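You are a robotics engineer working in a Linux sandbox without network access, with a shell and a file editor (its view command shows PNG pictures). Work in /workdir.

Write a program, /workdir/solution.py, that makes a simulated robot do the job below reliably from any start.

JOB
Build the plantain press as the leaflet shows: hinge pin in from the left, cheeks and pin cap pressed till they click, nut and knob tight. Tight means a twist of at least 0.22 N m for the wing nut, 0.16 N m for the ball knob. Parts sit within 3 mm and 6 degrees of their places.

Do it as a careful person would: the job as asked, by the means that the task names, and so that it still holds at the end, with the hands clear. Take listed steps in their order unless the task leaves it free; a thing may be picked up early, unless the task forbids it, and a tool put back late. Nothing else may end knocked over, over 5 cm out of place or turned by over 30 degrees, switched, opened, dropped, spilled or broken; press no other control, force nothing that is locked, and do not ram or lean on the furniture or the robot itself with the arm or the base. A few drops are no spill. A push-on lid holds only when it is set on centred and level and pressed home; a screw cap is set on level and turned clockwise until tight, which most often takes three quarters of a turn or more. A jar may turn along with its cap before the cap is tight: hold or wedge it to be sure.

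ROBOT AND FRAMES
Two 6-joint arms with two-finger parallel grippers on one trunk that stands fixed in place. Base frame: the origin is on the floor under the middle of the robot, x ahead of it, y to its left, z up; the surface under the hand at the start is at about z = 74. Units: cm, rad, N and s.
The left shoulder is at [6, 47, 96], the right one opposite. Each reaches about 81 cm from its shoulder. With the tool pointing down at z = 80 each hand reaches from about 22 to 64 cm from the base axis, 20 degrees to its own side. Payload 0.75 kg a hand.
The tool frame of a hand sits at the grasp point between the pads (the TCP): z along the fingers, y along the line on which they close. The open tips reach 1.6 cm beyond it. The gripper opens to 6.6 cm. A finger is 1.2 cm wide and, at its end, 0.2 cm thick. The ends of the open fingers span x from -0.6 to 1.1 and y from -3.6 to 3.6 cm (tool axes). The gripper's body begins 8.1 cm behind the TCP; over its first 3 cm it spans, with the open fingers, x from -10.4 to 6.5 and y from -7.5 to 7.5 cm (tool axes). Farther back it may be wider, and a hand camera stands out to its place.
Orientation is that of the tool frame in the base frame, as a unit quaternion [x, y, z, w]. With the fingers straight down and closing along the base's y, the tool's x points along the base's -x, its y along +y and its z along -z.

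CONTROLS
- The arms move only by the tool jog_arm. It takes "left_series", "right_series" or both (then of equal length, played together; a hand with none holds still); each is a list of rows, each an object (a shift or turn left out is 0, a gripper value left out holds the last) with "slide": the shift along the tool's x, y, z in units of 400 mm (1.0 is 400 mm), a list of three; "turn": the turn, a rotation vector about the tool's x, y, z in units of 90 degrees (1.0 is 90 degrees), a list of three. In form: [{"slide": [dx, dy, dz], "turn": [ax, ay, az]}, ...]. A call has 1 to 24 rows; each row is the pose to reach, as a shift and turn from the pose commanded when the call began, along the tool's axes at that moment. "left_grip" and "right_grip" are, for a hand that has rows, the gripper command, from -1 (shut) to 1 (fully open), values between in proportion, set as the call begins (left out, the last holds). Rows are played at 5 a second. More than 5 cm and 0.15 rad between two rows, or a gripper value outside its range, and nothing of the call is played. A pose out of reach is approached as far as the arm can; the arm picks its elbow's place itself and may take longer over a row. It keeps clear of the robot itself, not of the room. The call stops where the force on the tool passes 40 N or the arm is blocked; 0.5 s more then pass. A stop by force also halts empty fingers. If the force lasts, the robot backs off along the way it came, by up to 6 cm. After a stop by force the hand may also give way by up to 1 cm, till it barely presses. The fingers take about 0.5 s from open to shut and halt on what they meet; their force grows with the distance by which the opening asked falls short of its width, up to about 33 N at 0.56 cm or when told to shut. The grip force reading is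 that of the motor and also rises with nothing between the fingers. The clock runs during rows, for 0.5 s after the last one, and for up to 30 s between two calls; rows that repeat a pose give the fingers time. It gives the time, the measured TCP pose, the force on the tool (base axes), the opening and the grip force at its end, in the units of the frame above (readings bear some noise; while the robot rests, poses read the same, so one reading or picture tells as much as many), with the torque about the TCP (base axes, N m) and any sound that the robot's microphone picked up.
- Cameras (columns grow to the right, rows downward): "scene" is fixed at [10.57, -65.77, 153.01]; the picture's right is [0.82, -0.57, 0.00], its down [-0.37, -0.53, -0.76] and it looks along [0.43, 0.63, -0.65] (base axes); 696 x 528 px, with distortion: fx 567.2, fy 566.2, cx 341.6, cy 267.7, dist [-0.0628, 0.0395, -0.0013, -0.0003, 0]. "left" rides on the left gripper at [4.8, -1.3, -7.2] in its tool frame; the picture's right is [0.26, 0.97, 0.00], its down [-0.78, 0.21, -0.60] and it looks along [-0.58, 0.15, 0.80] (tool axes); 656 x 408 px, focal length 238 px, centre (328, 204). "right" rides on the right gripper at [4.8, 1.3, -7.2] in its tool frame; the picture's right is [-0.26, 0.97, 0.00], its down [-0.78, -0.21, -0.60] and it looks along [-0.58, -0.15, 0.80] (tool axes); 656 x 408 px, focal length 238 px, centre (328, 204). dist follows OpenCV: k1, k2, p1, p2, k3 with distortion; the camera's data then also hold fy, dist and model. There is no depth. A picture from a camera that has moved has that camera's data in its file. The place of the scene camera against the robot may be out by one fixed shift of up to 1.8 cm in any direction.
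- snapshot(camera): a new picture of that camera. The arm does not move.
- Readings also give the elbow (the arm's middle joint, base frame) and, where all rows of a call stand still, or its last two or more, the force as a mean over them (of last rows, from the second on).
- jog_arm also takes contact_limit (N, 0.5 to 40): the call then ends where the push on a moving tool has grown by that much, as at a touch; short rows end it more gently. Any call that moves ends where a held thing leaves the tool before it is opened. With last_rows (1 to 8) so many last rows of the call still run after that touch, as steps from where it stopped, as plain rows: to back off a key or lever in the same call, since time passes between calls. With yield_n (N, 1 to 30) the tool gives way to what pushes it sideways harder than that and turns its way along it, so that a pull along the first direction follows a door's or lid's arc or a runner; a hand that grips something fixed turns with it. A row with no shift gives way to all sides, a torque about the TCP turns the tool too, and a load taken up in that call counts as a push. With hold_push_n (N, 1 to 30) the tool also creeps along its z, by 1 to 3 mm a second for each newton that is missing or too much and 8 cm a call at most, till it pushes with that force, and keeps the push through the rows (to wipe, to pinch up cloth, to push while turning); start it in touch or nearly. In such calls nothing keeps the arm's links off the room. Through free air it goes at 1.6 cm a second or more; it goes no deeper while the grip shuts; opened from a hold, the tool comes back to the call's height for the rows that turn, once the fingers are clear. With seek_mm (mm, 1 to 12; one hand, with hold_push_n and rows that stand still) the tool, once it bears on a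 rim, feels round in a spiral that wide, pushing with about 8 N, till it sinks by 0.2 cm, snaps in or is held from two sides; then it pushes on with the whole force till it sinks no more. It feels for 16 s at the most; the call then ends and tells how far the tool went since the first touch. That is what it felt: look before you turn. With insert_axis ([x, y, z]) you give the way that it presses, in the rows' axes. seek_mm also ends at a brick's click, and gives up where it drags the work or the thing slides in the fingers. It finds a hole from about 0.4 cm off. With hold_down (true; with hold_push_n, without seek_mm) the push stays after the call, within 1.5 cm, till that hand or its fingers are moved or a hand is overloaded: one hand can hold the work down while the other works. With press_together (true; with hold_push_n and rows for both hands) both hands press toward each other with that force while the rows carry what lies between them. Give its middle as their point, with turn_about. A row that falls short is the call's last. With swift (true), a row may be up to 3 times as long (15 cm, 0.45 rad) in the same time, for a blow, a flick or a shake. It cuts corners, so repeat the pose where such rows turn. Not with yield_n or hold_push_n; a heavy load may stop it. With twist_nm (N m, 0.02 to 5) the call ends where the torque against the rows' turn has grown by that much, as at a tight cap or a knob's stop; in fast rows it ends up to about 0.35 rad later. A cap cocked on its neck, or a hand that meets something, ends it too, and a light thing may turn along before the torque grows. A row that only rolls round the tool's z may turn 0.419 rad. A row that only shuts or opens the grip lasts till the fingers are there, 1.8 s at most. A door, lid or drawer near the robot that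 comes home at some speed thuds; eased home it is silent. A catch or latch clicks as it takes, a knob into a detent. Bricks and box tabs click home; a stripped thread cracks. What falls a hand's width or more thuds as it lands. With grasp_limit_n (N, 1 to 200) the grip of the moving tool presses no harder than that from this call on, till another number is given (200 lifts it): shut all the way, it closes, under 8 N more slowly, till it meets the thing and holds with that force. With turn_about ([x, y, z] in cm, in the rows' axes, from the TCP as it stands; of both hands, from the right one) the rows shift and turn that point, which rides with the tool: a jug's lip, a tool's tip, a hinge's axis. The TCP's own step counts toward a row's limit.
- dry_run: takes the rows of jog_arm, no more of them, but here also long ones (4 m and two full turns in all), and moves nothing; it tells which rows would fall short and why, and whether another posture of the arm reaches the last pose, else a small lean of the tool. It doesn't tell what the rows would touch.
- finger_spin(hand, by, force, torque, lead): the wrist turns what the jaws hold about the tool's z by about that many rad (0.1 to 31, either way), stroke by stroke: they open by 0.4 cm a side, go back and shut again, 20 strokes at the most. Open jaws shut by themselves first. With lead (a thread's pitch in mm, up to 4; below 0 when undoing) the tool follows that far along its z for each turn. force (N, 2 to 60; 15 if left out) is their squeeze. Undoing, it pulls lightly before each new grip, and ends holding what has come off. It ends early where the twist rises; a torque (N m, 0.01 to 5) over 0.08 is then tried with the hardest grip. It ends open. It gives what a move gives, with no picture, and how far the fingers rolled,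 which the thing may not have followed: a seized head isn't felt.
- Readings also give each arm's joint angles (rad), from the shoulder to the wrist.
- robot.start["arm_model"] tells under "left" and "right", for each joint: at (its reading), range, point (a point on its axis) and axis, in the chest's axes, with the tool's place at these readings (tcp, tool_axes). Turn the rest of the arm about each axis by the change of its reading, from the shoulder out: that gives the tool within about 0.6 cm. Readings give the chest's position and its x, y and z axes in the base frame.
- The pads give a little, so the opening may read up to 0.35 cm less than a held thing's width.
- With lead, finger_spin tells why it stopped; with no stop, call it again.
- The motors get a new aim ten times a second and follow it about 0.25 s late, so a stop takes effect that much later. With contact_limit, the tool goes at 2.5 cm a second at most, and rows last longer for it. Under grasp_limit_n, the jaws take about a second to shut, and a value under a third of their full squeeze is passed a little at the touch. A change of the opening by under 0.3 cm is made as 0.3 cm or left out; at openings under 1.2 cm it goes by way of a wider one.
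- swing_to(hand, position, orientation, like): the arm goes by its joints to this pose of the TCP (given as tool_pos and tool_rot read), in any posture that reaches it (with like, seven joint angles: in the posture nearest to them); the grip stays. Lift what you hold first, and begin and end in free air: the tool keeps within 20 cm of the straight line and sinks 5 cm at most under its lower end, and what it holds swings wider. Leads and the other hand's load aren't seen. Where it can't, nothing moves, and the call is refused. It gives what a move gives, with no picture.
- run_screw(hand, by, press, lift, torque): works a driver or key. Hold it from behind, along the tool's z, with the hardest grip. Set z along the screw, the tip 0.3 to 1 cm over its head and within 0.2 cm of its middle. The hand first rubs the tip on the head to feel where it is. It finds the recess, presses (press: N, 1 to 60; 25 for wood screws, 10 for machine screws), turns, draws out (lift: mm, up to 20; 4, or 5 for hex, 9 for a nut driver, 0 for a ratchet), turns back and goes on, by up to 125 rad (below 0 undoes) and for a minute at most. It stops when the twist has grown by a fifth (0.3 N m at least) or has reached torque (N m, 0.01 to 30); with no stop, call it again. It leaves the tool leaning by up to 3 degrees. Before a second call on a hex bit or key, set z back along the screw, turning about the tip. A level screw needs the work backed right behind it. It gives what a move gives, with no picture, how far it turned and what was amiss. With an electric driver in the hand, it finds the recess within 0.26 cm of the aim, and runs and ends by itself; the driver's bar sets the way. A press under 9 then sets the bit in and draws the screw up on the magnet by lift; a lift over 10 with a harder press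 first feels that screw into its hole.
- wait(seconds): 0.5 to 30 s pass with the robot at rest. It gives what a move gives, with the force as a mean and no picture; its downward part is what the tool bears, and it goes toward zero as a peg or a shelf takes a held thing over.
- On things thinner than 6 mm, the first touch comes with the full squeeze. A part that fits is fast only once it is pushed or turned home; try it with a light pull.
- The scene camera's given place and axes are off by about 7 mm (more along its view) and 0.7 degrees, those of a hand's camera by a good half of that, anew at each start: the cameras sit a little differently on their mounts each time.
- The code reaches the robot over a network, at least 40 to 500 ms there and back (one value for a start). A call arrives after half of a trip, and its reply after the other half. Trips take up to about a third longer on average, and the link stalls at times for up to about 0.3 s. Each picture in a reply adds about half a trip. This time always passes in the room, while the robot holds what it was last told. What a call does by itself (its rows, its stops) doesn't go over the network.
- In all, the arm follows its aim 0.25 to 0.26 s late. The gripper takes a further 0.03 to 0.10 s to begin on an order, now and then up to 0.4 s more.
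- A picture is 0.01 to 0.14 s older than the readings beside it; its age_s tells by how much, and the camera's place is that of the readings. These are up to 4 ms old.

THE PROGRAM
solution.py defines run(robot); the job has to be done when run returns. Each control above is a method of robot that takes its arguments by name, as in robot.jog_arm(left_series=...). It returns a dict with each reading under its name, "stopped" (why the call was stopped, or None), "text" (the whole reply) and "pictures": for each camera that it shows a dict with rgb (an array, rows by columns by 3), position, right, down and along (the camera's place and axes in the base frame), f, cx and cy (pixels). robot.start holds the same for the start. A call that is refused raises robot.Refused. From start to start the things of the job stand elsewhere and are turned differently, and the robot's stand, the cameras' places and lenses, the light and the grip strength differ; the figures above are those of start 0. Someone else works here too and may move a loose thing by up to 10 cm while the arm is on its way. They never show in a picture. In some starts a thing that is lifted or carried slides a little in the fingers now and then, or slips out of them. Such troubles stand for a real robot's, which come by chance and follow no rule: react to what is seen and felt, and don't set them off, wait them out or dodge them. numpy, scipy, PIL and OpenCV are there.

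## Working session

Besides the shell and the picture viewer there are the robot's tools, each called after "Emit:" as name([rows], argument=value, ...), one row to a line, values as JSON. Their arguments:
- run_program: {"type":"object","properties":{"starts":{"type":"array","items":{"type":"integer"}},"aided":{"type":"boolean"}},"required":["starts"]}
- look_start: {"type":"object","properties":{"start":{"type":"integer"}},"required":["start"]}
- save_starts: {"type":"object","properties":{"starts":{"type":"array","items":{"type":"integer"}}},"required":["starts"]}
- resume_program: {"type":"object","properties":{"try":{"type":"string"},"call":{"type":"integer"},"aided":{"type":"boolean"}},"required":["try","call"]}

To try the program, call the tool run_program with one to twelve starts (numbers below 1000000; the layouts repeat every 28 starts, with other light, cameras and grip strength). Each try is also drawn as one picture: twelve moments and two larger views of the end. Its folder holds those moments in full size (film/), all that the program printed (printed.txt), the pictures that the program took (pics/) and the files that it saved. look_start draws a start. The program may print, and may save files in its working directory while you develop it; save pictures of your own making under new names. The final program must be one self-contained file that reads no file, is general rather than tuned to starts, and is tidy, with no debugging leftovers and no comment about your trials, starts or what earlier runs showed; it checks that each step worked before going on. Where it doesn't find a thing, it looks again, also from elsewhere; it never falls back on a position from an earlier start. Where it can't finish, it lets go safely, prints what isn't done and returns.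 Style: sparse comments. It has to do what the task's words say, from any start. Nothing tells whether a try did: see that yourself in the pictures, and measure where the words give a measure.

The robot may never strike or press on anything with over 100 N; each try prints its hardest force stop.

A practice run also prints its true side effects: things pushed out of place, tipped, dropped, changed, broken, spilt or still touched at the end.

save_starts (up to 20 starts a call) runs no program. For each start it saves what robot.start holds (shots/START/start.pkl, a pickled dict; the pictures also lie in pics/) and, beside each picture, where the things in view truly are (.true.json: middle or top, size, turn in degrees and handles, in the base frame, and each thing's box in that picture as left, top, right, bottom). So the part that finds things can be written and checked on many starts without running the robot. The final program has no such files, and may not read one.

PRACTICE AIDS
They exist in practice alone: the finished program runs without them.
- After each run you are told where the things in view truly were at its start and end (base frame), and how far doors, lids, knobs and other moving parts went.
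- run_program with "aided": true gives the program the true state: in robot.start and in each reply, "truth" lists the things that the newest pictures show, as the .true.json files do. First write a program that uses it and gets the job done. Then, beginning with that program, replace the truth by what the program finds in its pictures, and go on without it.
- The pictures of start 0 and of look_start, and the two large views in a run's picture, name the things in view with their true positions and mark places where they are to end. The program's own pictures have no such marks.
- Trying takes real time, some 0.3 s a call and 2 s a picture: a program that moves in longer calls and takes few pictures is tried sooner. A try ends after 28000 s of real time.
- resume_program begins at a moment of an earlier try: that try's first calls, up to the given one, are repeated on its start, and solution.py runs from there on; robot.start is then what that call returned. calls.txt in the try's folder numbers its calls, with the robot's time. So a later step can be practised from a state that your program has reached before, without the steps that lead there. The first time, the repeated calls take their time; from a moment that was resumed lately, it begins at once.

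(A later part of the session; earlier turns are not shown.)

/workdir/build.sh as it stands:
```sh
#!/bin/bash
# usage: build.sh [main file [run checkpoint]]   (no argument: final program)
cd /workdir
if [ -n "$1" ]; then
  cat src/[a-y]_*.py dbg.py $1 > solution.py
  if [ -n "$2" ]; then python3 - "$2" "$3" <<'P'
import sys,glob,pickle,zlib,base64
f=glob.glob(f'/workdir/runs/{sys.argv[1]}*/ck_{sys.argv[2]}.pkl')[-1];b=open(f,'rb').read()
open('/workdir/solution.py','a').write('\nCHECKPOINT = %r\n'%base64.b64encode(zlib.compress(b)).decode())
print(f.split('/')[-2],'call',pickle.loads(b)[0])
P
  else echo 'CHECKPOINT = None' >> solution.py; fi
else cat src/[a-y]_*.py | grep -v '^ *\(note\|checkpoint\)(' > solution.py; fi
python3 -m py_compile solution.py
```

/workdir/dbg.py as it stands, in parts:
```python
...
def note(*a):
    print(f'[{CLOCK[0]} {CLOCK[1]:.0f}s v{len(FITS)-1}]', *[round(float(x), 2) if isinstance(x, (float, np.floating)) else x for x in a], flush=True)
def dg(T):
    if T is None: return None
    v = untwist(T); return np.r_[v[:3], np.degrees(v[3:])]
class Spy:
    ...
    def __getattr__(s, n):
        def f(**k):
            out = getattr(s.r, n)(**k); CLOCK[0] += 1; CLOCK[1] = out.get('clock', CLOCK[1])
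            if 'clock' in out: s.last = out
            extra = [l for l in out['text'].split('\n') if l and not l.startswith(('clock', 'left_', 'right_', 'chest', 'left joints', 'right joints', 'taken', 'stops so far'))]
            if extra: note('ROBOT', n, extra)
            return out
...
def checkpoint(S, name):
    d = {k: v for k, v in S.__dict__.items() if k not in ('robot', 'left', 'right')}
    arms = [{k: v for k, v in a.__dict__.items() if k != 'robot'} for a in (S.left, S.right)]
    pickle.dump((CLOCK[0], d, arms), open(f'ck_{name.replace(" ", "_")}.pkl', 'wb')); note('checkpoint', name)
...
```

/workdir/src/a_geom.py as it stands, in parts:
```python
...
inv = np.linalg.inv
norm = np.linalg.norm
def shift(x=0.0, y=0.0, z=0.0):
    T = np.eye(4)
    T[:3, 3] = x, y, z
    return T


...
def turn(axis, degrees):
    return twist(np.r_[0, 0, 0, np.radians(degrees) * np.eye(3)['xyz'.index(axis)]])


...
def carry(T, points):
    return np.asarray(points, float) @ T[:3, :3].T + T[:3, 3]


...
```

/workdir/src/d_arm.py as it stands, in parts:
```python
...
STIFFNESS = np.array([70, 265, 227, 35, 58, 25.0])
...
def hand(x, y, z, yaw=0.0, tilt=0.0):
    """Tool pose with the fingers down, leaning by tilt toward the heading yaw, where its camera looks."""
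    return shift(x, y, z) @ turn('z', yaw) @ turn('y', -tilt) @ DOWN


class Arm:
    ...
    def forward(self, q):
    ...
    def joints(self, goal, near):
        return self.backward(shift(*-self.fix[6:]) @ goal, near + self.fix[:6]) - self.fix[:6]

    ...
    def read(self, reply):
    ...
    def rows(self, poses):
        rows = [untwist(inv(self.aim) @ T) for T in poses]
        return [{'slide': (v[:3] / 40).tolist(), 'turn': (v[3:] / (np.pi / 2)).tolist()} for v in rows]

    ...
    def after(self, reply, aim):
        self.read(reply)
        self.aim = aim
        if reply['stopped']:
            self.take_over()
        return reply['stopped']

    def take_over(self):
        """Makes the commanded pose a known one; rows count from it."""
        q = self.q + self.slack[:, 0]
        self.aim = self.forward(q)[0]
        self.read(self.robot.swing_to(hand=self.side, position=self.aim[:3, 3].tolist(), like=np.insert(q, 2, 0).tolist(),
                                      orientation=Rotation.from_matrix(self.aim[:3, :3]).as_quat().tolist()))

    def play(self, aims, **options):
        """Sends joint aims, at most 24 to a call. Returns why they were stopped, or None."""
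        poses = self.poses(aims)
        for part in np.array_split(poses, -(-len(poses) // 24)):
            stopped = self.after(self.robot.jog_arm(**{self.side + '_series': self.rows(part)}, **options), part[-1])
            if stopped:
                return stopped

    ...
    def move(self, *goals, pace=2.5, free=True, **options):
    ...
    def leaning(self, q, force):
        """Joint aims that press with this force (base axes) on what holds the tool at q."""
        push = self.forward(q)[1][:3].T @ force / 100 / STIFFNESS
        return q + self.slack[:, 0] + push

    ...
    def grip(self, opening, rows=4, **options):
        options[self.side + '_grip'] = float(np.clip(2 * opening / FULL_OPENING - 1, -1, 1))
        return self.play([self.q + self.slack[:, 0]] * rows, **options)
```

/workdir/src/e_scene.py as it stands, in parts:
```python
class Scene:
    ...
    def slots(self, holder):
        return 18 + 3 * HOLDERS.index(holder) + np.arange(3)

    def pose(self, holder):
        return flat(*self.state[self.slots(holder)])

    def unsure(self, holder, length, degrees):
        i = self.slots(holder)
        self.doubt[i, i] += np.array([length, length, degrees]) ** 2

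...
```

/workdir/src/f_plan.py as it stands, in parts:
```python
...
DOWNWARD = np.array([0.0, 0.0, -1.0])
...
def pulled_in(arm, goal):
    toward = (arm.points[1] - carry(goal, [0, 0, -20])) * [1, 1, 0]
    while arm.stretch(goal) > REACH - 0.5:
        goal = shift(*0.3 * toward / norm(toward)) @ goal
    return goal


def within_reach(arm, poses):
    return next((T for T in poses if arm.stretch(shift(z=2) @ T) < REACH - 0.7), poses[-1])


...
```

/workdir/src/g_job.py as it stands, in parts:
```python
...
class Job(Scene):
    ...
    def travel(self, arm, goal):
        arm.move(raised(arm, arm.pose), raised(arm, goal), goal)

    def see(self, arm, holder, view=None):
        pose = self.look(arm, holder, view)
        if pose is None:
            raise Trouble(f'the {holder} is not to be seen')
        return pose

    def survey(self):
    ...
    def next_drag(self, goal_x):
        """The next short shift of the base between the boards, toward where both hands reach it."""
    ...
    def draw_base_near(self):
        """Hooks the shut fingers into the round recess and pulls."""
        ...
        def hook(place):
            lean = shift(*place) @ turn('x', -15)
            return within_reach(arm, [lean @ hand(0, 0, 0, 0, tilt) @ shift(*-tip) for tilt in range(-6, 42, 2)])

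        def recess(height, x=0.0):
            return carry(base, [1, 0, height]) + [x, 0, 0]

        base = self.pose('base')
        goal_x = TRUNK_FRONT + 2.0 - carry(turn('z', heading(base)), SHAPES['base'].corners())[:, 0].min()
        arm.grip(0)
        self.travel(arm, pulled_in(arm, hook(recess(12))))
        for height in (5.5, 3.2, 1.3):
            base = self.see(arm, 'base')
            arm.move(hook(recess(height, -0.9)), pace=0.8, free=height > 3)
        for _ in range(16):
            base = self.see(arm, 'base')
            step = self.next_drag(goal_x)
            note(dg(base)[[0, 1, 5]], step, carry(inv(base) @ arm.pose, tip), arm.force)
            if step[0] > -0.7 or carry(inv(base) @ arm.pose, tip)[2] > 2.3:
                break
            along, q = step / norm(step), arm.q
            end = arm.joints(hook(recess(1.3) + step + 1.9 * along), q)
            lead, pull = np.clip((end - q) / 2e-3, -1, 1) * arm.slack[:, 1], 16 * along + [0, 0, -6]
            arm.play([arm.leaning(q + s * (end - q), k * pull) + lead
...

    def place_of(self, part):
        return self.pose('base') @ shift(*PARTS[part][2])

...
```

```bash
cd /workdir && grep -v '\] hold' runs/025_start0/printed.txt | head -100 | cut -c1-150
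```

```text
[4 6s v0] calibrate 0.97 [ 0.11  0.29 -0.11  0.04  0.2   0.01]
[6 9s v1] calibrate 0.92 [ 0.12  0.3  -0.16 -0.06  0.11 -0.01]
[9 14s v2] lever board [47.88 -9.67 74.02 -0.02 -0.03  0.4 ]
[9 14s v2] base [55.02 12.44 73.84 -0.12  0.17  7.99]
[14 23s v3] calibrate 0.95 [-0.11  0.43  0.77  0.23 -0.14 -0.36]
[16 25s v4] calibrate 0.89 [-0.11  0.43  0.77  0.23 -0.17 -0.36]
[19 30s v5] press board [52.69 36.16 74.06  0.    0.04  3.72]
[19 30s v5] base [58.75 10.97 73.98 -0.02  0.04  4.03]
[28 45s v9] [58.89 10.9   1.85] [-5.  -0.5  0. ] [-0.08  0.07  1.25] [-9.8  6.4  2. ]
[30 48s v10] [54.68 11.26  2.82] [-5. -1.  0.] [-0.9  -0.56  0.98] [10.8  0.9  7.2]
[32 51s v11] [50.29 11.39  1.71] [-5. -1.  0.] [-0.97 -0.71  1.15] [ 3.5  5.8 -2.3]
[34 54s v12] [46.08 11.5   0.8 ] [-5.  -1.5  0. ] [-0.99 -0.81  1.36] [ 2.8  5.3 -2.5]
[35 56s v12] ROBOT jog_arm ['stopped in row 6 (left hand): the arm was blocked (hand on something outside); the commanded pose is now the measured one
[37 57s v13] [44.21 11.3   0.26] [-5.  -1.5  0. ] [-0.26 -0.82  1.81] [ 4.2 -2.6 -1.4]
[38 60s v13] ROBOT jog_arm ['stopped in row 7 (left hand): the arm was blocked (hand on something outside); the commanded pose is now the measured one
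[40 61s v14] [42.68 11.17  0.01] [-5. -1.  0.] [-0.96 -0.75  1.91] [-2.3  1.6 -0.6]
[41 63s v14] ROBOT jog_arm ['stopped in row 7 (left hand): the arm was blocked (hand on something outside); the commanded pose is now the measured one
[43 64s v15] [41.04 11.14 -0.68] [-5. -1.  0.] [-1.01 -0.49  2.07] [-2.5  3.  -0.6]
[44 67s v15] ROBOT jog_arm ['stopped in row 7 (left hand): the arm was blocked (hand on something outside); the commanded pose is now the measured one
[46 68s v16] [39.25 11.09 -1.09] [-5. -1.  0.] [-0.78 -0.53  2.22] [-1.1  2.  -0.4]
[47 70s v16] ROBOT jog_arm ['stopped in row 7 (left hand): the arm was blocked (hand on something outside); the commanded pose is now the measured one
[49 71s v17] [37.57 11.1  -1.72] [-4.18 -0.84  0.  ] [-1.02 -0.72  2.23] [-2.2  3.1  0.3]
[50 74s v17] ROBOT jog_arm ['stopped in row 8 (left hand): the arm was blocked (hand on something outside); the commanded pose is now the measured one
[52 75s v18] [35.66 10.9  -2.35] [-2.28 -0.68  0.  ] [-0.92 -0.61  1.97] [-2.9  2.4 -0.9]
[53 78s v18] ROBOT jog_arm ['stopped in row 7 (left hand): the arm was blocked (hand on something outside); the commanded pose is now the measured one
[55 79s v19] [35.69 11.   -2.3 ] [-2.3  -0.69  0.  ] [-1.   -0.83  1.94] [-0.2  1.  -0.1]
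[56 81s v19] ROBOT jog_arm ['stopped in row 8 (left hand): the arm was blocked (hand on something outside); the commanded pose is now the measured one
[58 82s v20] [35.47 10.98 -2.29] [-2.08 -0.83  0.  ] [-1.   -0.86  1.92] [-1.  -0.5 -0.4]
[59 85s v20] ROBOT jog_arm ['stopped in row 7 (left hand): the arm was blocked (hand on something outside); the commanded pose is now the measured one
[61 86s v21] [35.46 10.98 -2.26] [-2.07 -0.83  0.  ] [-0.97 -0.89  1.9 ] [-0.7 -0.4 -0.2]
[62 88s v21] ROBOT jog_arm ['stopped in row 7 (left hand): the arm was blocked (hand on something outside); the commanded pose is now the measured one
[64 90s v22] [35.46 10.98 -2.27] [-2.07 -0.83  0.  ] [-0.92 -0.78  1.85] [ 0.5  0.9 -1.1]
[65 92s v22] ROBOT jog_arm ['stopped in row 7 (left hand): the arm was blocked (hand on something outside); the commanded pose is now the measured one
[67 93s v23] [35.45 11.03 -2.21] [-2.06 -0.82  0.  ] [-0.96 -0.9   1.85] [-0.7 -0.5 -1.4]
[68 96s v23] ROBOT jog_arm ['stopped in row 7 (left hand): the arm was blocked (hand on something outside); the commanded pose is now the measured one
[70 97s v24] [35.47 11.06 -2.22] [-2.07 -0.83  0.  ] [-0.95 -0.92  1.78] [ 0.1  0.1 -0.3]
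[71 99s v24] ROBOT jog_arm ['stopped in row 7 (left hand): the arm was blocked (hand on something outside); the commanded pose is now the measured one
[74 103s v25] [35.39 11.14 74.01  0.08  0.01 -2.14]
[74 103s v25] checkpoint drag
[74 103s v25] grip right cheek (4, 0, np.float64(0.03926331556644465), np.float64(0.38504507835705043)) [  0.25   0.     6.22   0.   176.     0.  ]
[78 112s v26] find right cheek 0.88 [ 0.01 -0.01 -0.01 -0.03  0.03  0.3 ]
[80 115s v27] find right cheek 0.84 [ 0.02 -0.02 -0.03 -0.08 -0.    0.55]
[82 118s v28] find right cheek 0.96 [ 0.06  0.   -0.09  0.    0.39  0.46]
[82 118s v28] at grip [ 0.05  0.01 -0.01  0.04 -0.74 -0.11]
[83 120s v28] width 1.33
[98 147s v32] over 1.5 [-0.02 -0.04  1.69 -0.54 -0.07 -0.05]
[99 149s v32] probe [-0.05  0.01  1.18 -0.31 -0.06 -0.16] [-4.2  3.  -1.4]
[101 151s v33] down [ 0.02  0.    0.17  0.   -0.01 -0.27] [-1.3  2.9 -1. ]
[102 151s v34] seen [ 0.02  0.01  0.19  0.32  0.28 -0.24]
[105 156s v35] find right cheek 0.93 [-0.01  0.    0.21  0.11  0.33  0.16]
[110 164s v36] press 16 [-1.6  0.4 13.2] [-0.11  0.08 -0.36 -0.01 -0.49  0.04]
[111 166s v36] ROBOT jog_arm ['heard: snap']
[111 166s v36] press 24 [ 1.9 -1.5 18.9] [-0.17  0.04 -0.25  0.09 -0.73  0.04]
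[112 168s v36] [[  0.48 -21.96 -12.74  -0.9    1.     0.54]
 [  5.62  13.36   8.62   2.07   2.92   5.12]]
[112 168s v36] checkpoint right cheek
[112 168s v36] grip left cheek (4, 0, np.float64(0.0019599172153040904), np.float64(0.31318257719384474)) [  0.25   0.     6.22   0.   176.     0.  ]
[116 177s v37] find left cheek 0.99 [ 0.02  0.01 -0.01 -0.    0.04  0.4 ]
[118 180s v38] find left cheek 0.87 [ 0.01  0.02 -0.02  0.02 -0.01  0.5 ]
[122 186s v39] find left cheek 0.97 [ 0.01  0.05 -0.03  0.18  0.19  0.51]
[122 186s v39] at grip [ 0.03  0.03 -0.05  0.11 -0.26 -0.25]
[123 189s v39] width 1.33
[138 215s v43] over 1.5 [ 0.11 -0.09  1.77 -0.17 -0.33 -0.61]
[139 217s v43] probe [ 0.18 -0.09  1.58 -0.16 -0.45 -0.72] [-4.9  4.   0.6]
[140 222s v43] stir [-0.14  0.09  1.02  0.15  0.25 -0.59] [-2.7  3.3  0.3]
[142 225s v44] down [-0.02 -0.08  0.22 -0.1  -0.14 -0.04] [-4.5  3.1  2.4]
[143 225s v45] seen [ 0.01 -0.06  0.24  0.31 -0.04 -0.07]
[146 230s v46] find left cheek 0.8 [ 0.04 -0.07  0.2  -0.12  0.07  0.17]
[151 238s v47] press 16 [-0.2  0.8 13.2] [-0.04 -0.07 -0.41  0.29 -0.19 -0.16]
[152 240s v47] ROBOT jog_arm ['heard: snap']
[152 240s v47] press 24 [ 1.1 -0.8 21.7] [-0.06  0.04 -0.31  0.06 -0.29 -0.04]
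[153 242s v47] [[  0.04 -19.85 -12.5   -0.45  -0.16   0.75]
 [  5.75  13.74   7.66   2.09   3.22   5.13]]
[153 242s v47] checkpoint left cheek
[153 242s v47] grip cup (8, 0, np.float64(0.0118759418218615), np.float64(2.8649166712857634)) [  0.15  -0.05   2.73  29.89 169.49  -2.09]
[156 249s v48] find cup 1.0 [-0.   -0.01 -0.   -0.02 -0.19  0.03]
[158 251s v49] find cup 0.99 [ 0.   -0.01 -0.02 -0.03 -0.32  0.06]
[160 254s v50] find cup 0.97 [ 0.01 -0.01 -0.03 -0.01 -0.41 -0.09]
[160 254s v50] at grip [-0.   -0.   -0.03  0.   -0.   -0.22]
[161 256s v50] width 5.64
[171 275s v54] over 0.6 [-0.    0.01  0.87 -0.14 -0.24  0.13]
[172 277s v54] probe [-0.01 -0.05  0.49 -0.15 -0.12  0.28] [-1.5  2.1  0.8]
[173 282s v54] stir [-0.17  0.01  0.22  0.19  0.01  0.04] [ 2.7 -3.1  0.4]
[175 285s v55] down [-0.   -0.06  0.01 -0.12 -0.11 -0.3 ] [-2.5  0.7  0.7]
[176 285s v56] seen [ 0.01 -0.07  0.04 -0.19 -0.33 -0.21]
[179 289s v57] find cup 1.0 [ -0.01  -0.08   0.07  -0.44  -0.42 -20.43]
[179 289s v57] [[ -0.46 -17.64 -10.02   0.03   0.13  -0.41]
 [  5.7   12.47   7.57   2.09   2.91   4.91]]
[179 289s v57] checkpoint cup
[179 289s v57] grip stop (0, 0, np.float64(0.01273070168083942), np.float64(0.007303452294544976)) [  0.33   0.     4.1    0.   180.     0.  ]
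[183 298s v58] find stop 1.0 [-0.01  0.02 -0.   -0.01 -0.   -0.02]
[185 301s v59] find stop 1.0 [-0.01  0.01 -0.    0.01 -0.01  0.02]
[188 305s v60] find stop 1.0 [-0.01  0.01 -0.01  0.04 -0.03  0.06]
[188 305s v60] at grip [ 0.01  0.05  0.   -0.19 -0.21 -0.07]
[189 308s v60] width 2.04
[198 324s v64] over 1.3 [ 0.01 -0.01  1.6   0.06  0.1  -0.15]
[199 326s v64] probe [ 0.16 -0.    1.32  0.06  0.1  -0.15] [-2.1  1.4  4.2]
[200 332s v64] stir [-0.11 -0.02  0.92  0.04  0.77 -0.05] [-0.2 -0.7  0.9]
[202 334s v65] down [-0.04 -0.02  0.09 -0.03  0.04 -0.14] [-3.4  4.3  3.2]
[203 334s v66] seen [-0.03 -0.02  0.09 -0.   -0.11 -0.03]
```

View /workdir/runs/025_start0/film.png

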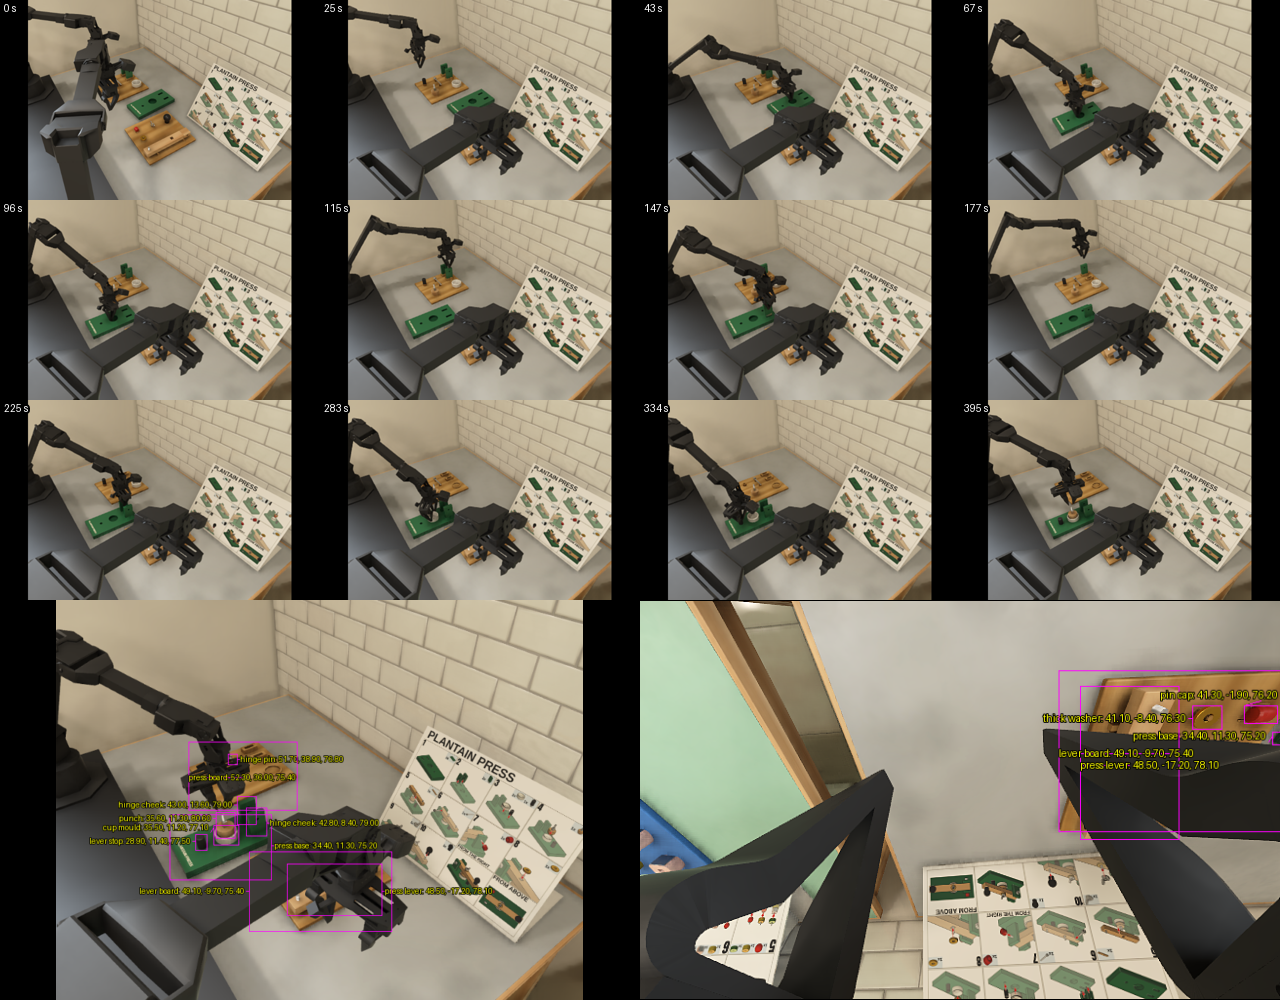

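```bash
cd /workdir
python3 - <<'P'
s=open('src/g_job.py').read()
a=s.index("        for _ in range(16):\n            base = self.see(arm, 'base')");b=s.index("    def place_of(")
s=s[:a]+'''        base, friction = self.see(arm, 'base'), 22.0
        for _ in range(20):
            step = self.next_drag(goal_x)
            note(dg(base)[[0, 1, 5]], step, carry(inv(base) @ arm.pose, tip), friction)
            if step[0] > -1.0 or carry(inv(base) @ arm.pose, tip)[2] > 2.4:
                break
            along, wanted = step / norm(step), recess(0) + step
            free, wall, end = (arm.joints(hook(recess(1.2) + s), arm.q) for s in (0.5 * along, 1.3 * along, 1.3 * along + step))
            arm.play([arm.leaning(free, 5 * DOWNWARD)] * 3
                     + [arm.leaning(wall + s * (end - wall), k * friction * along + 5 * DOWNWARD)
                        for s, k in ((0, 0.3), (0, 0.7), (0.25, 1), (0.5, 1), (0.75, 1), (1, 1), (1, 1), (1, 0.5), (0.9, 0.2))])
            self.state[self.slots('base')[:2]] = (carry(arm.pose, tip) - 1.3 * along - base[:3, 0])[:2]
            self.unsure('base', 0.7, 2)
            base = self.see(arm, 'base')
            friction = np.clip(friction + 2.5 * (wanted - recess(0)) @ along, 10, 36)
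        arm.move(shift(x=0.6) @ arm.pose, shift(0.6, 0, 10) @ arm.pose, pace=1.5, free=False)
        note(dg(self.see(arm, 'base')))

'''+s[b:]
open('src/g_job.py','w').write(s)
P
cat > m1.py <<'P'
def main(robot):
    S=Job(robot);S.survey()
    S.draw_base_near();checkpoint(S,'drag')
P
sed -i "s/if extra: note('ROBOT', n, extra)/if extra: note('ROBOT', n, [l.replace('; the commanded pose is now the measured one','')[:230] for l in extra])/" dbg.py
./build.sh m1.py
```

```text
(no output)
```

Emit:
run_program(starts=[0,3])

```text
start 0: the program ran to its end; ended at 114 s after 78 calls; force stops 0; side effects: none; picture: runs/026_start0/film.png
truly, at the start (base frame, cm): press base middle [58.1, 11.1, 75.2], turned -87.0 degrees; lever stop middle [44.3, 41.8, 77.7], turned -89.0 degrees; cup mould middle [60.1, 30.2, 76.6], turned -89.0 degrees; punch middle [45.6, 29.9, 78.8], turned -89.0 degrees; press lever middle [48.5, -17.2, 78.1], turned -92.0 degrees; hinge pin middle [51.8, 38.9, 76.8], turned 1.0 degrees; thick washer middle [41.1, -8.4, 76.3], turned -92.0 degrees; hinge cheek middle [59.8, 44.7, 79.4], turned -89.0 degrees; hinge cheek middle [59.9, 38.7, 79.4], turned -89.0 degrees; pin cap middle [41.3, -1.9, 76.2], turned -2.0 degrees; wing nut middle [49.3, -3.7, 76.3], turned -92.0 degrees; ball knob middle [56.7, -5.4, 77.7], turned -92.0 degrees; press board middle [52.5, 36.0, 75.4], turned -89.0 degrees; lever board middle [49.1, -9.7, 75.4], turned -92.0 degrees
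truly, at the end (base frame, cm): press base middle [33.7, 10.6, 75.2], turned -89.0 degrees; lever stop middle [44.3, 41.8, 77.7], turned -89.0 degrees; cup mould middle [60.1, 30.2, 76.6], turned -89.0 degrees; punch middle [45.6, 29.9, 78.8], turned -89.0 degrees; press lever middle [48.5, -17.2, 78.1], turned -92.0 degrees; hinge pin middle [51.8, 38.9, 76.8], turned 1.0 degrees; thick washer middle [41.1, -8.4, 76.3], turned -92.0 degrees; hinge cheek middle [59.8, 44.7, 79.4], turned -89.0 degrees; hinge cheek middle [59.9, 38.7, 79.4], turned -89.0 degrees; pin cap middle [41.3, -1.9, 76.2], turned -2.0 degrees; wing nut middle [49.3, -3.7, 76.3], turned -92.0 degrees; ball knob middle [56.7, -5.4, 77.7], turned -92.0 degrees; lever board middle [49.1, -9.7, 75.4], turned -92.0 degrees; press board middle [52.5, 36.0, 75.4], turned -89.0 degrees
3] 36.0
[38 60s v12] ROBOT jog_arm ['stopped in row 10 (left hand): the arm was blocked (hand on something outside)']
[40 61s v13] [51.64 10.51  2.61] [-5.  -0.5  0. ] [-0.87 -0.54  1.05] 36.0
[41 64s v13] ROBOT jog_arm ['stopped in row 10 (left hand): the arm was blocked (hand on something outside)']
[43 65s v14] [49.9  10.46  2.46] [-5.  -0.5  0. ] [-0.32 -0.47  1.09] 36.0
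[44 68s v14] ROBOT jog_arm ['stopped in row 10 (left hand): the arm was blocked (hand on something outside)']
[46 69s v15] [49.03 10.36  2.39] [-5.  -0.5  0. ] [-0.68 -0.33  1.33] 36.0
[47 72s v15] ROBOT jog_arm ['stopped in row 10 (left hand): the arm was blocked (hand on something outside)']
[49 73s v16] [47.78 10.21  2.12] [-5. -0.  0.] [-0.6  -0.3   1.13] 36.0
[50 76s v16] ROBOT jog_arm ['stopped in row 10 (left hand): the arm was blocked (hand on something outside)']
[52 77s v17] [46.66 10.24  2.  ] [-5.  -0.5  0. ] [-0.78 -0.1   1.36] 36.0
[53 80s v17] ROBOT jog_arm ['stopped in row 10 (left hand): the arm was blocked (hand on something outside)']
[55 82s v18] [44.83 10.09  1.67] [-5. -0.  0.] [-0.23 -0.41  1.18] 36.0
[56 84s v18] ROBOT jog_arm ['stopped in row 9 (left hand): the arm was blocked (hand on something outside)']
[58 86s v19] [43.2  10.34  1.14] [-5.  -0.5  0. ] [-0.66 -0.16  1.15] 36.0
[59 89s v19] ROBOT jog_arm ['stopped in row 10 (left hand): the arm was blocked (hand on something outside)']
[61 90s v20] [41.94 10.29  1.18] [-5.  -0.5  0. ] [-0.63 -0.31  1.23] 36.0
[62 93s v20] ROBOT jog_arm ['stopped in row 10 (left hand): the arm was blocked (hand on something outside)']
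[64 94s v21] [40.63 10.21  1.17] [-5.  -0.5  0. ] [-0.57 -0.27  1.37] 36.0
[65 97s v21] ROBOT jog_arm ['stopped in row 10 (left hand): the arm was blocked (hand on something outside)']
[67 98s v22] [38.96 10.07  0.9 ] [-5.  -0.5  0. ] [-0.28 -0.47  1.08] 36.0
[68 101s v22] ROBOT jog_arm ['stopped in row 9 (left hand): the arm was blocked (hand on something outside)']
[70 102s v23] [37.76 10.25  0.54] [-4.39 -0.44  0.  ] [-0.39 -0.46  1.3 ] 36.0
[71 105s v23] ROBOT jog_arm ['stopped in row 9 (left hand): the arm was blocked (hand on something outside)']
[73 106s v24] [35.92 10.13  0.34] [-2.55 -0.26  0.  ] [-0.33 -0.4   1.08] 36.0
[74 109s v24] ROBOT jog_arm ['stopped in row 9 (left hand): the arm was blocked (hand on something outside)']
[76 110s v25] [34.05 10.06  0.72] [-0.68 -0.27  0.  ] [-0.21 -0.2   1.08] 36.0
[78 114s v26] [34.68 10.18 74.06  0.07 -0.25  0.72]
[78 114s v26] checkpoint drag

start 3: the program ran to its end; ended at 97 s after 61 calls; force stops 0; side effects: none; picture: runs/026_start3/film.png
truly, at the start (base frame, cm): press base middle [51.7, 8.9, 75.2], turned -89.0 degrees; lever stop middle [56.1, 37.3, 77.7], turned -72.0 degrees; cup mould middle [74.5, 30.6, 76.6], turned -72.0 degrees; punch middle [60.7, 26.2, 78.8], turned -72.0 degrees; press lever middle [55.4, -22.5, 78.1], turned -69.0 degrees; hinge pin middle [64.1, 36.6, 76.8], turned 18.0 degrees; thick washer middle [45.2, -17.3, 76.3], turned -69.0 degrees; hinge cheek middle [70.1, 44.4, 79.4], turned -72.0 degrees; hinge cheek middle [71.9, 38.7, 79.4], turned -72.0 degrees; pin cap middle [42.9, -11.2, 76.2], turned 21.0 degrees; wing nut middle [51.0, -9.8, 76.3], turned -69.0 degrees; ball knob middle [58.5, -8.5, 77.7], turned -69.0 degrees; lever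 board middle [53.1, -15.4, 75.4], turned -69.0 degrees
truly, at the end (base frame, cm): press base middle [33.6, 9.3, 75.2], turned -89.0 degrees; lever stop middle [56.1, 37.3, 77.7], turned -72.0 degrees; cup mould middle [74.5, 30.6, 76.6], turned -72.0 degrees; punch middle [60.7, 26.2, 78.8], turned -72.0 degrees; press lever middle [55.4, -22.5, 78.1], turned -69.0 degrees; hinge pin middle [64.1, 36.6, 76.8], turned 18.0 degrees; thick washer middle [45.2, -17.3, 76.3], turned -69.0 degrees; hinge cheek middle [70.1, 44.4, 79.4], turned -72.0 degrees; hinge cheek middle [71.9, 38.7, 79.4], turned -72.0 degrees; pin cap middle [42.9, -11.2, 76.2], turned 21.0 degrees; wing nut middle [51.0, -9.8, 76.3], turned -69.0 degrees; ball knob middle [58.5, -8.5, 77.7], turned -69.0 degrees; lever board middle [53.1, -15.4, 75.4], turned -69.0 degrees; press board middle [65.6, 34.0, 75.4], turned -72.0 degrees
[4 6s v0] calibrate 0.96 [ 0.02  0.21 -0.23 -0.21 -0.03  0.25]
[6 9s v1] calibrate 0.95 [ 0.03  0.21 -0.25 -0.29 -0.05  0.15]
[9 14s v2] lever board [ 53.33 -16.17  74.11   0.     0.07  24.06]
[9 14s v2] base [51.07  8.41 73.91 -0.08  0.09  3.44]
[15 27s v3] calibrate 0.95 [-0.52  0.09  0.12  0.1   0.22 -0.33]
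[17 30s v4] calibrate 0.93 [-0.52  0.09  0.12  0.2   0.23 -0.19]
[20 34s v5] press board [65.7  34.64 74.02  0.01  0.02 19.57]
[20 34s v5] base [52.07  8.29 73.96  0.04 -0.03  2.26]
[29 52s v9] [44.12 11.82  2.29] [-5. -2.  0.] [ 0.15 -0.02  1.27] 22.0
[30 55s v9] ROBOT jog_arm ['stopped in row 8 (left hand): the arm was blocked (hand on something outside)']
[32 56s v10] [42.75 11.68  1.95] [-5. -2.  0.] [-0.42 -0.77  1.31] 32.15
[33 59s v10] ROBOT jog_arm ['stopped in row 10 (left hand): the arm was blocked (hand on something outside)']
[35 60s v11] [41.53 11.25  1.86] [-5. -2.  0.] [-0.18 -0.62  1.12] 36.0
[36 63s v11] ROBOT jog_arm ['stopped in row 9 (left hand): the arm was blocked (hand on something outside)']
[38 64s v12] [40.58 10.97  1.7 ] [-5. -2.  0.] [-0.32 -0.53  1.13] 36.0
[39 67s v12] ROBOT jog_arm ['stopped in row 9 (left hand): the arm was blocked (hand on something outside)']
[41 68s v13] [39.43 10.65  1.61] [-5. -2.  0.] [-0.24 -0.6   1.12] 36.0
[42 71s v13] ROBOT jog_arm ['stopped in row 9 (left hand): the arm was blocked (hand on something outside)']
[44 72s v14] [38.45 10.39  1.53] [-5. -2.  0.] [-0.25 -0.59  1.06] 36.0
[45 75s v14] ROBOT jog_arm ['stopped in row 9 (left hand): the arm was blocked (hand on something outside)']
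[47 76s v15] [37.51 10.1   1.4 ] [-4.28 -1.71  0.  ] [-0.24 -0.57  1.06] 36.0
[48 79s v15] ROBOT jog_arm ['stopped in row 9 (left hand): the arm was blocked (hand on something outside)']
[50 80s v16] [36.47  9.85  1.23] [-3.24 -1.3   0.  ] [-0.26 -0.58  1.11] 36.0
[51 83s v16] ROBOT jog_arm ['stopped in row 9 (left hand): the arm was blocked (hand on something outside)']
[53 84s v17] [36.09  9.58  1.22] [-2.87 -1.15  0.  ] [-0.72 -0.61  1.1 ] 36.0
[54 88s v17] ROBOT jog_arm ['stopped in row 9 (left hand): the arm was blocked (hand on something outside)']
[56 89s v18] [35.29  9.41  0.53] [-2.06 -0.82  0.  ] [-0.9  -0.86  1.21] 36.0
[57 92s v18] ROBOT jog_arm ['stopped in row 10 (left hand): the arm was blocked (hand on something outside)']
[59 93s v19] [33.93  8.85  0.77] [-0.71 -0.28  0.  ] [-0.5  -0.7   1.27] 36.0
[61 96s v20] [34.27  8.95 74.04  0.09 -0.1   0.87]
[61 96s v20] checkpoint drag
```

```bash
cd /workdir && cat > m3.py <<'P'
def main(robot):
    S=Job(robot);S.survey()
    arm, tip = S.left, np.array([0.6, 0, 1.55])
    def hook(place):
        lean = shift(*place) @ turn('x', -15)
        return within_reach(arm, [lean @ hand(0, 0, 0, 0, tilt) @ shift(*-tip) for tilt in range(-6, 42, 2)])
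    def recess(height, x=0.0): return carry(base, [1, 0, height]) + [x, 0, 0]
    base = S.pose('base')
    arm.grip(0)
    S.travel(arm, pulled_in(arm, hook(recess(12))))
    for height in (5.5, 3.2, 1.3):
        base = S.see(arm, 'base')
        arm.move(hook(recess(height, -0.9)), pace=0.8, free=height > 3)
    checkpoint(S,'hook')
    along=np.array([-1,-.25,0]);along/=norm(along)
    for fz in (-5,4):
        base = S.see(arm, 'base')
        arm.move(hook(recess(1.3)+1.0*along),pace=.5,free=False)
        p0=carry(arm.pose,tip);q=arm.q
        for F in range(8,34,2):
            aim=arm.leaning(q,F*along+[0,0,fz])
            st=arm.play([aim]*4)
            J=arm.forward(arm.q)[1];tau=(aim-arm.q-arm.slack[:,0])*STIFFNESS
            print(fz,F,'moved',carry(arm.pose,tip)-p0,'lag',round(norm(arm.forward(aim)[0][:3,3]-arm.forward(arm.q)[0][:3,3]),1),((aim-arm.q)*1e3).round(),'F',arm.force,'Fk',np.linalg.lstsq(J[:3].T/100,tau,rcond=None)[0].round(1))
            if st:break
            q=arm.joints(shift(*((carry(arm.pose,tip)-p0)@along*along))@hook(p0),q)
        arm.play([arm.q+arm.slack[:,0]]*3)
P
./build.sh m3.py
```

```text
(no output)
```

Emit:
run_program(starts=[3])

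```text
start 3: the program ran to its end; ended at 82 s after 50 calls; force stops 0; side effects: none; picture: runs/027_start3/film.png
truly, at the start (base frame, cm): press base middle [51.7, 8.9, 75.2], turned -89.0 degrees; lever stop middle [56.1, 37.3, 77.7], turned -72.0 degrees; cup mould middle [74.5, 30.6, 76.6], turned -72.0 degrees; punch middle [60.7, 26.2, 78.8], turned -72.0 degrees; press lever middle [55.4, -22.5, 78.1], turned -69.0 degrees; hinge pin middle [64.1, 36.6, 76.8], turned 18.0 degrees; thick washer middle [45.2, -17.3, 76.3], turned -69.0 degrees; hinge cheek middle [70.1, 44.4, 79.4], turned -72.0 degrees; hinge cheek middle [71.9, 38.7, 79.4], turned -72.0 degrees; pin cap middle [42.9, -11.2, 76.2], turned 21.0 degrees; wing nut middle [51.0, -9.8, 76.3], turned -69.0 degrees; ball knob middle [58.5, -8.5, 77.7], turned -69.0 degrees; lever board middle [53.1, -15.4, 75.4], turned -69.0 degrees
truly, at the end (base frame, cm): press base middle [48.5, 7.9, 75.2], turned -89.0 degrees; lever stop middle [56.1, 37.3, 77.7], turned -72.0 degrees; cup mould middle [74.5, 30.6, 76.6], turned -72.0 degrees; punch middle [60.7, 26.2, 78.8], turned -72.0 degrees; press lever middle [55.4, -22.5, 78.1], turned -69.0 degrees; hinge pin middle [64.1, 36.6, 76.8], turned 18.0 degrees; thick washer middle [45.2, -17.3, 76.3], turned -69.0 degrees; hinge cheek middle [70.1, 44.4, 79.4], turned -72.0 degrees; hinge cheek middle [71.9, 38.7, 79.4], turned -72.0 degrees; pin cap middle [42.9, -11.2, 76.2], turned 21.0 degrees; wing nut middle [51.0, -9.8, 76.3], turned -69.0 degrees; ball knob middle [58.5, -8.5, 77.7], turned -69.0 degrees; lever board middle [53.1, -15.4, 75.4], turned -69.0 degrees; press board middle [65.6, 34.0, 75.4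], turned -72.0 degrees; press leaflet middle [83.2, -16.3, 87.3], turned -91.0 degrees
[4 6s v0] calibrate 0.96 [ 0.02  0.21 -0.23 -0.21 -0.03  0.25]
[6 9s v1] calibrate 0.95 [ 0.03  0.21 -0.25 -0.28 -0.04  0.16]
[9 14s v2] lever board [ 53.27 -16.19  74.11   0.01   0.07  24.02]
[9 14s v2] base [50.99  8.43 73.89 -0.1   0.11  3.52]
[15 27s v3] calibrate 0.94 [-0.52  0.09  0.12  0.1   0.22 -0.32]
[17 30s v4] calibrate 0.92 [-0.52  0.09  0.12  0.21  0.22 -0.2 ]
[20 34s v5] press board [65.64 34.64 74.02  0.01  0.02 19.68]
[20 34s v5] base [52.02  8.29 73.97  0.03 -0.03  2.3 ]
[28 50s v8] checkpoint hook
-5 8 moved [-0.87 -0.68  0.06] lag 2.7 [41. -5. -2. 11.  9. -1.] F [5.53 2.44 5.52] Fk [-3.4 -3.4 -7.2]
-5 10 moved [-0.92 -0.59  0.11] lag 4.5 [ 67. -10.  12.  19.  26.   1.] F [22.65 -6.68  1.84] Fk [-13.9   1.5  -2.4]
-5 12 moved [-0.96 -0.59  0.11] lag 5.4 [82. -7.  9. 23. 34.  3.] F [25.26 -6.05  2.09] Fk [-13.9  -0.7  -3.7]
-5 14 moved [-1.09 -0.59  0.1 ] lag 6.3 [95. -5.  9. 28. 37.  4.] F [22.41 -2.04  2.77] Fk [-14.7  -2.   -4.2]
-5 16 moved [-1.5  -0.62  0.09] lag 7.0 [107.  -7.  17.  35.  26.  -0.] F [18.96  2.92  3.17] Fk [-17.4  -1.6  -3.7]
-5 18 moved [-2.03 -0.72  0.12] lag 7.9 [122.  -3.  13.  34.  31.   4.] F [24.43  0.35  4.56] Fk [-16.4  -4.5  -5.5]
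[37 62s v9] ROBOT jog_arm ['stopped in row 3 (left hand): the arm was blocked (hand on something outside)']
-5 20 moved [-2.64 -0.92  0.08] lag 8.6 [134.  -7.  23.  39.  26.   2.] F [-6.1  4.3  0.5] Fk [-21.7  -1.8  -2.9]
4 8 moved [-1.66 -1.7   0.17] lag 2.6 [ 21. -27.  -8.  18.   4.  -0.] F [ 1.33  2.73 -1.61] Fk [-4.5  0.5  2.9]
4 10 moved [-2.21 -1.25  0.37] lag 4.4 [ 63. -27.   1.  16.  19.   3.] F [18.82 -5.13 -2.73] Fk [-12.3   1.3   4.6]
4 12 moved [-2.4  -1.12  0.46] lag 5.5 [ 83. -22.  -4.  20.  29.   5.] F [21.55 -4.09 -2.43] Fk [-11.7  -2.4   2.2]
4 14 moved [-2.51 -1.1   0.51] lag 6.4 [ 97. -22.   4.  30.  27.  -3.] F [18.2   1.02 -1.81] Fk [-15.3  -1.5   2.9]
4 16 moved [-2.75 -1.12  0.57] lag 7.3 [111. -22.   7.  33.  23.   0.] F [21.28  1.01 -0.74] Fk [-17.2  -2.    2.6]
4 18 moved [-3.33 -1.19  0.57] lag 7.9 [121. -17.   3.  42.  23.  -1.] F [18.49  5.14  0.47] Fk [-14.9  -5.7  -0.3]
[48 79s v10] ROBOT jog_arm ['stopped in row 3 (left hand): the arm was blocked (hand on something outside)']
4 20 moved [-4.16 -1.28  0.59] lag 8.6 [136. -16.   4.  40.  15.   4.] F [-5.9  5.2  0.5] Fk [-15.3  -7.5  -1.2]
```

```bash
cd /workdir
python3 - <<'P'
s=open('src/g_job.py').read()
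a=s.index("        base, friction = self.see(arm, 'base'), 22.0");b=s.index("    def place_of(")
s=s[:a]+'''        for _ in range(30):
            base = self.see(arm, 'base')
            step = self.next_drag(goal_x)
            note(dg(base)[[0, 1, 5]], step, carry(inv(base) @ arm.pose, tip))
            if step[0] > -1.0 or carry(inv(base) @ arm.pose, tip)[2] > 2.4:
                break
            along = step / norm(step)
            free, wall, end = (arm.joints(hook(recess(1.35) + s), arm.q) for s in (0.6 * along, 1.5 * along, 1.7 * along + step))
            pull = along * min(17, 6.2 / norm(arm.forward(wall)[1][:3] @ (arm.leaning(wall, along) - arm.leaning(wall, 0 * along))))
            stroke = [(0, 0.4), (0, 0.8)] + [(s, 1) for s in np.linspace(0, 1, 15)] + [(1, 1), (1, 0.6), (0.9, 0.2)]
            arm.play([arm.leaning(free, 4 * DOWNWARD)] * 3
                     + [arm.leaning(wall + s * (end - wall), k * pull + DOWNWARD) for s, k in stroke])
            self.state[self.slots('base')[:2]] = (carry(arm.pose, tip) - 1.3 * along - base[:3, 0])[:2]
            self.unsure('base', 0.7, 2)
        arm.move(shift(x=0.6) @ arm.pose, shift(0.6, 0, 10) @ arm.pose, pace=1.5, free=False)
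        note(dg(self.see(arm, 'base')))

'''+s[b:]
open('src/g_job.py','w').write(s)
P
./build.sh m1.py
```

```text
(no output)
```

Emit:
run_program(starts=[0,7])

```text
start 0: the program ran to its end; ended at 78 s after 40 calls; force stops 0; side effects: none; picture: runs/028_start0/film.png
truly, at the start (base frame, cm): press base middle [58.1, 11.1, 75.2], turned -87.0 degrees; lever stop middle [44.3, 41.8, 77.7], turned -89.0 degrees; cup mould middle [60.1, 30.2, 76.6], turned -89.0 degrees; punch middle [45.6, 29.9, 78.8], turned -89.0 degrees; press lever middle [48.5, -17.2, 78.1], turned -92.0 degrees; hinge pin middle [51.8, 38.9, 76.8], turned 1.0 degrees; thick washer middle [41.1, -8.4, 76.3], turned -92.0 degrees; hinge cheek middle [59.8, 44.7, 79.4], turned -89.0 degrees; hinge cheek middle [59.9, 38.7, 79.4], turned -89.0 degrees; pin cap middle [41.3, -1.9, 76.2], turned -2.0 degrees; wing nut middle [49.3, -3.7, 76.3], turned -92.0 degrees; ball knob middle [56.7, -5.4, 77.7], turned -92.0 degrees; press board middle [52.5, 36.0, 75.4], turned -89.0 degrees; lever board middle [49.1, -9.7, 75.4], turned -92.0 degrees
truly, at the end (base frame, cm): press base middle [32.4, 10.5, 75.2], turned -90.0 degrees; lever stop middle [44.3, 41.8, 77.7], turned -89.0 degrees; cup mould middle [60.1, 30.2, 76.6], turned -89.0 degrees; punch middle [45.6, 29.9, 78.8], turned -89.0 degrees; press lever middle [48.5, -17.2, 78.1], turned -92.0 degrees; hinge pin middle [51.8, 38.9, 76.8], turned 1.0 degrees; thick washer middle [41.1, -8.4, 76.3], turned -92.0 degrees; hinge cheek middle [59.8, 44.7, 79.4], turned -89.0 degrees; hinge cheek middle [59.9, 38.7, 79.4], turned -89.0 degrees; pin cap middle [41.3, -1.9, 76.2], turned -2.0 degrees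; wing nut middle [49.3, -3.7, 76.3], turned -92.0 degrees; ball knob middle [56.7, -5.4, 77.7], turned -92.0 degrees; lever board middle [49.1, -9.7, 75.4], turned -92.0 degrees; press board middle [52.5, 36.0, 75.4], turned -89.0 degrees
[4 6s v0] calibrate 0.96 [ 0.11  0.29 -0.11  0.02  0.2  -0.01]
[6 9s v1] calibrate 0.93 [ 0.12  0.3  -0.15 -0.06  0.13 -0.  ]
[9 14s v2] lever board [47.96 -9.72 74.03 -0.02 -0.03  0.33]
[9 14s v2] base [  50.4    11.13   73.91    0.11   -0.1  -176.81]
[14 22s v3] calibrate 0.94 [-0.11  0.43  0.77  0.23 -0.13 -0.36]
[16 25s v4] calibrate 0.89 [-0.11  0.43  0.77  0.23 -0.17 -0.35]
[19 30s v5] press board [52.71 36.21 74.06  0.    0.04  3.56]
[19 30s v5] base [59.49 11.41 73.98 -0.02  0.08  5.09]
[28 45s v9] [59.22 11.15  2.62] [-5.  -0.5  0. ] [0.04 0.11 1.17]
[30 50s v10] [54.49 11.11  2.67] [-5.  -0.5  0. ] [-0.92 -0.73  1.14]
[32 56s v11] [49.25 11.14  1.88] [-5.  -0.5  0. ] [-0.22 -0.53  1.03]
[34 62s v12] [43.93 10.93  1.75] [-5.  -0.5  0. ] [-0.43 -0.37  1.06]
[36 68s v13] [38.93 10.53  1.18] [-5.  -0.5  0. ] [-0.93 -0.42  1.09]
[38 74s v14] [33.78 10.35  0.53] [-0.3  -0.12  0.  ] [-1.   -0.68  1.21]
[40 78s v15] [33.61 10.48 74.04  0.14  0.1   0.45]
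[40 78s v15] checkpoint drag

start 7: the program ran to its end; ended at 74 s after 40 calls; force stops 0; side effects: none; picture: runs/028_start7/film.png
truly, at the start (base frame, cm): press base middle [54.7, 7.5, 75.2], turned -92.0 degrees; lever stop middle [49.1, 35.6, 77.7], turned -74.0 degrees; cup mould middle [67.3, 28.3, 76.6], turned -74.0 degrees; punch middle [53.4, 24.3, 78.8], turned -74.0 degrees; press lever middle [52.4, -23.9, 78.1], turned -106.0 degrees; hinge pin middle [57.1, 34.6, 76.8], turned 16.0 degrees; thick washer middle [47.4, -13.7, 76.3], turned -106.0 degrees; hinge cheek middle [63.3, 42.2, 79.4], turned -74.0 degrees; hinge cheek middle [65.0, 36.5, 79.4], turned -74.0 degrees; pin cap middle [49.1, -7.4, 76.2], turned -15.0 degrees; wing nut middle [56.4, -11.0, 76.3], turned -106.0 degrees; ball knob middle [63.2, -14.5, 77.7], turned -106.0 degrees; lever board middle [54.8, -16.8, 75.4], turned -106.0 degrees; press board middle [58.4, 32.0, 75.4], turned -74.0 degrees
truly, at the end (base frame, cm): press base middle [32.5, 6.4, 75.2], turned -91.0 degrees; lever stop middle [49.1, 35.6, 77.7], turned -74.0 degrees; cup mould middle [67.3, 28.3, 76.6], turned -74.0 degrees; punch middle [53.4, 24.3, 78.8], turned -74.0 degrees; press lever middle [52.4, -23.9, 78.1], turned -106.0 degrees; hinge pin middle [57.1, 34.6, 76.8], turned 16.0 degrees; thick washer middle [47.4, -13.7, 76.3], turned -106.0 degrees; hinge cheek middle [63.3, 42.2, 79.4], turned -74.0 degrees; hinge cheek middle [65.0, 36.5, 79.4], turned -74.0 degrees; ball knob middle [63.2, -14.5, 77.7], turned -106.0 degrees; lever board middle [54.8, -16.8, 75.4], turned -106.0 degrees; press board middle [58.4, 32.0, 75.4], turned -74.0 degrees
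[4 5s v0] calibrate 0.93 [-0.49 -0.43  0.65 -0.04 -0.21  0.07]
[6 8s v1] calibrate 0.91 [-0.48 -0.42  0.65 -0.01 -0.2   0.08]
[9 12s v2] lever board [ 54.61 -16.71  74.     0.01   0.01 -13.99]
[9 12s v2] base [53.21  8.23 73.89 -0.13  0.02  0.11]
[14 21s v3] calibrate 0.94 [ 0.2  -0.04  0.22 -0.02 -0.14 -0.13]
[16 23s v4] calibrate 0.91 [ 0.22 -0.04  0.17  0.07 -0.25 -0.02]
[19 27s v5] press board [57.93 31.9  74.02 -0.01 -0.03 17.8 ]
[19 27s v5] base [54.6   7.32 73.97  0.02 -0.01 -1.36]
[28 42s v9] [54.69  7.63 -2.33] [-5.  -1.5  0. ] [-0.06 -0.03  1.29]
[30 47s v10] [50.81  7.17 -1.9 ] [-5. -1.  0.] [-0.5  -0.82  1.74]
[32 53s v11] [46.36  7.03 -1.43] [-5. -1.  0.] [-0.43 -0.79  1.32]
[34 58s v12] [41.39  6.68 -0.79] [-5.  -0.5  0. ] [-0.26 -0.76  1.31]
[36 64s v13] [36.49  6.48 -0.46] [-3.34 -0.33  0.  ] [-0.94 -0.45  1.18]
[38 70s v14] [32.66  6.26 -0.42] [ 0.49 -0.2   0.  ] [-0.86 -0.48  1.16]
[40 73s v15] [32.68  6.22 73.98  0.03  0.07 -0.71]
[40 73s v15] checkpoint drag
```

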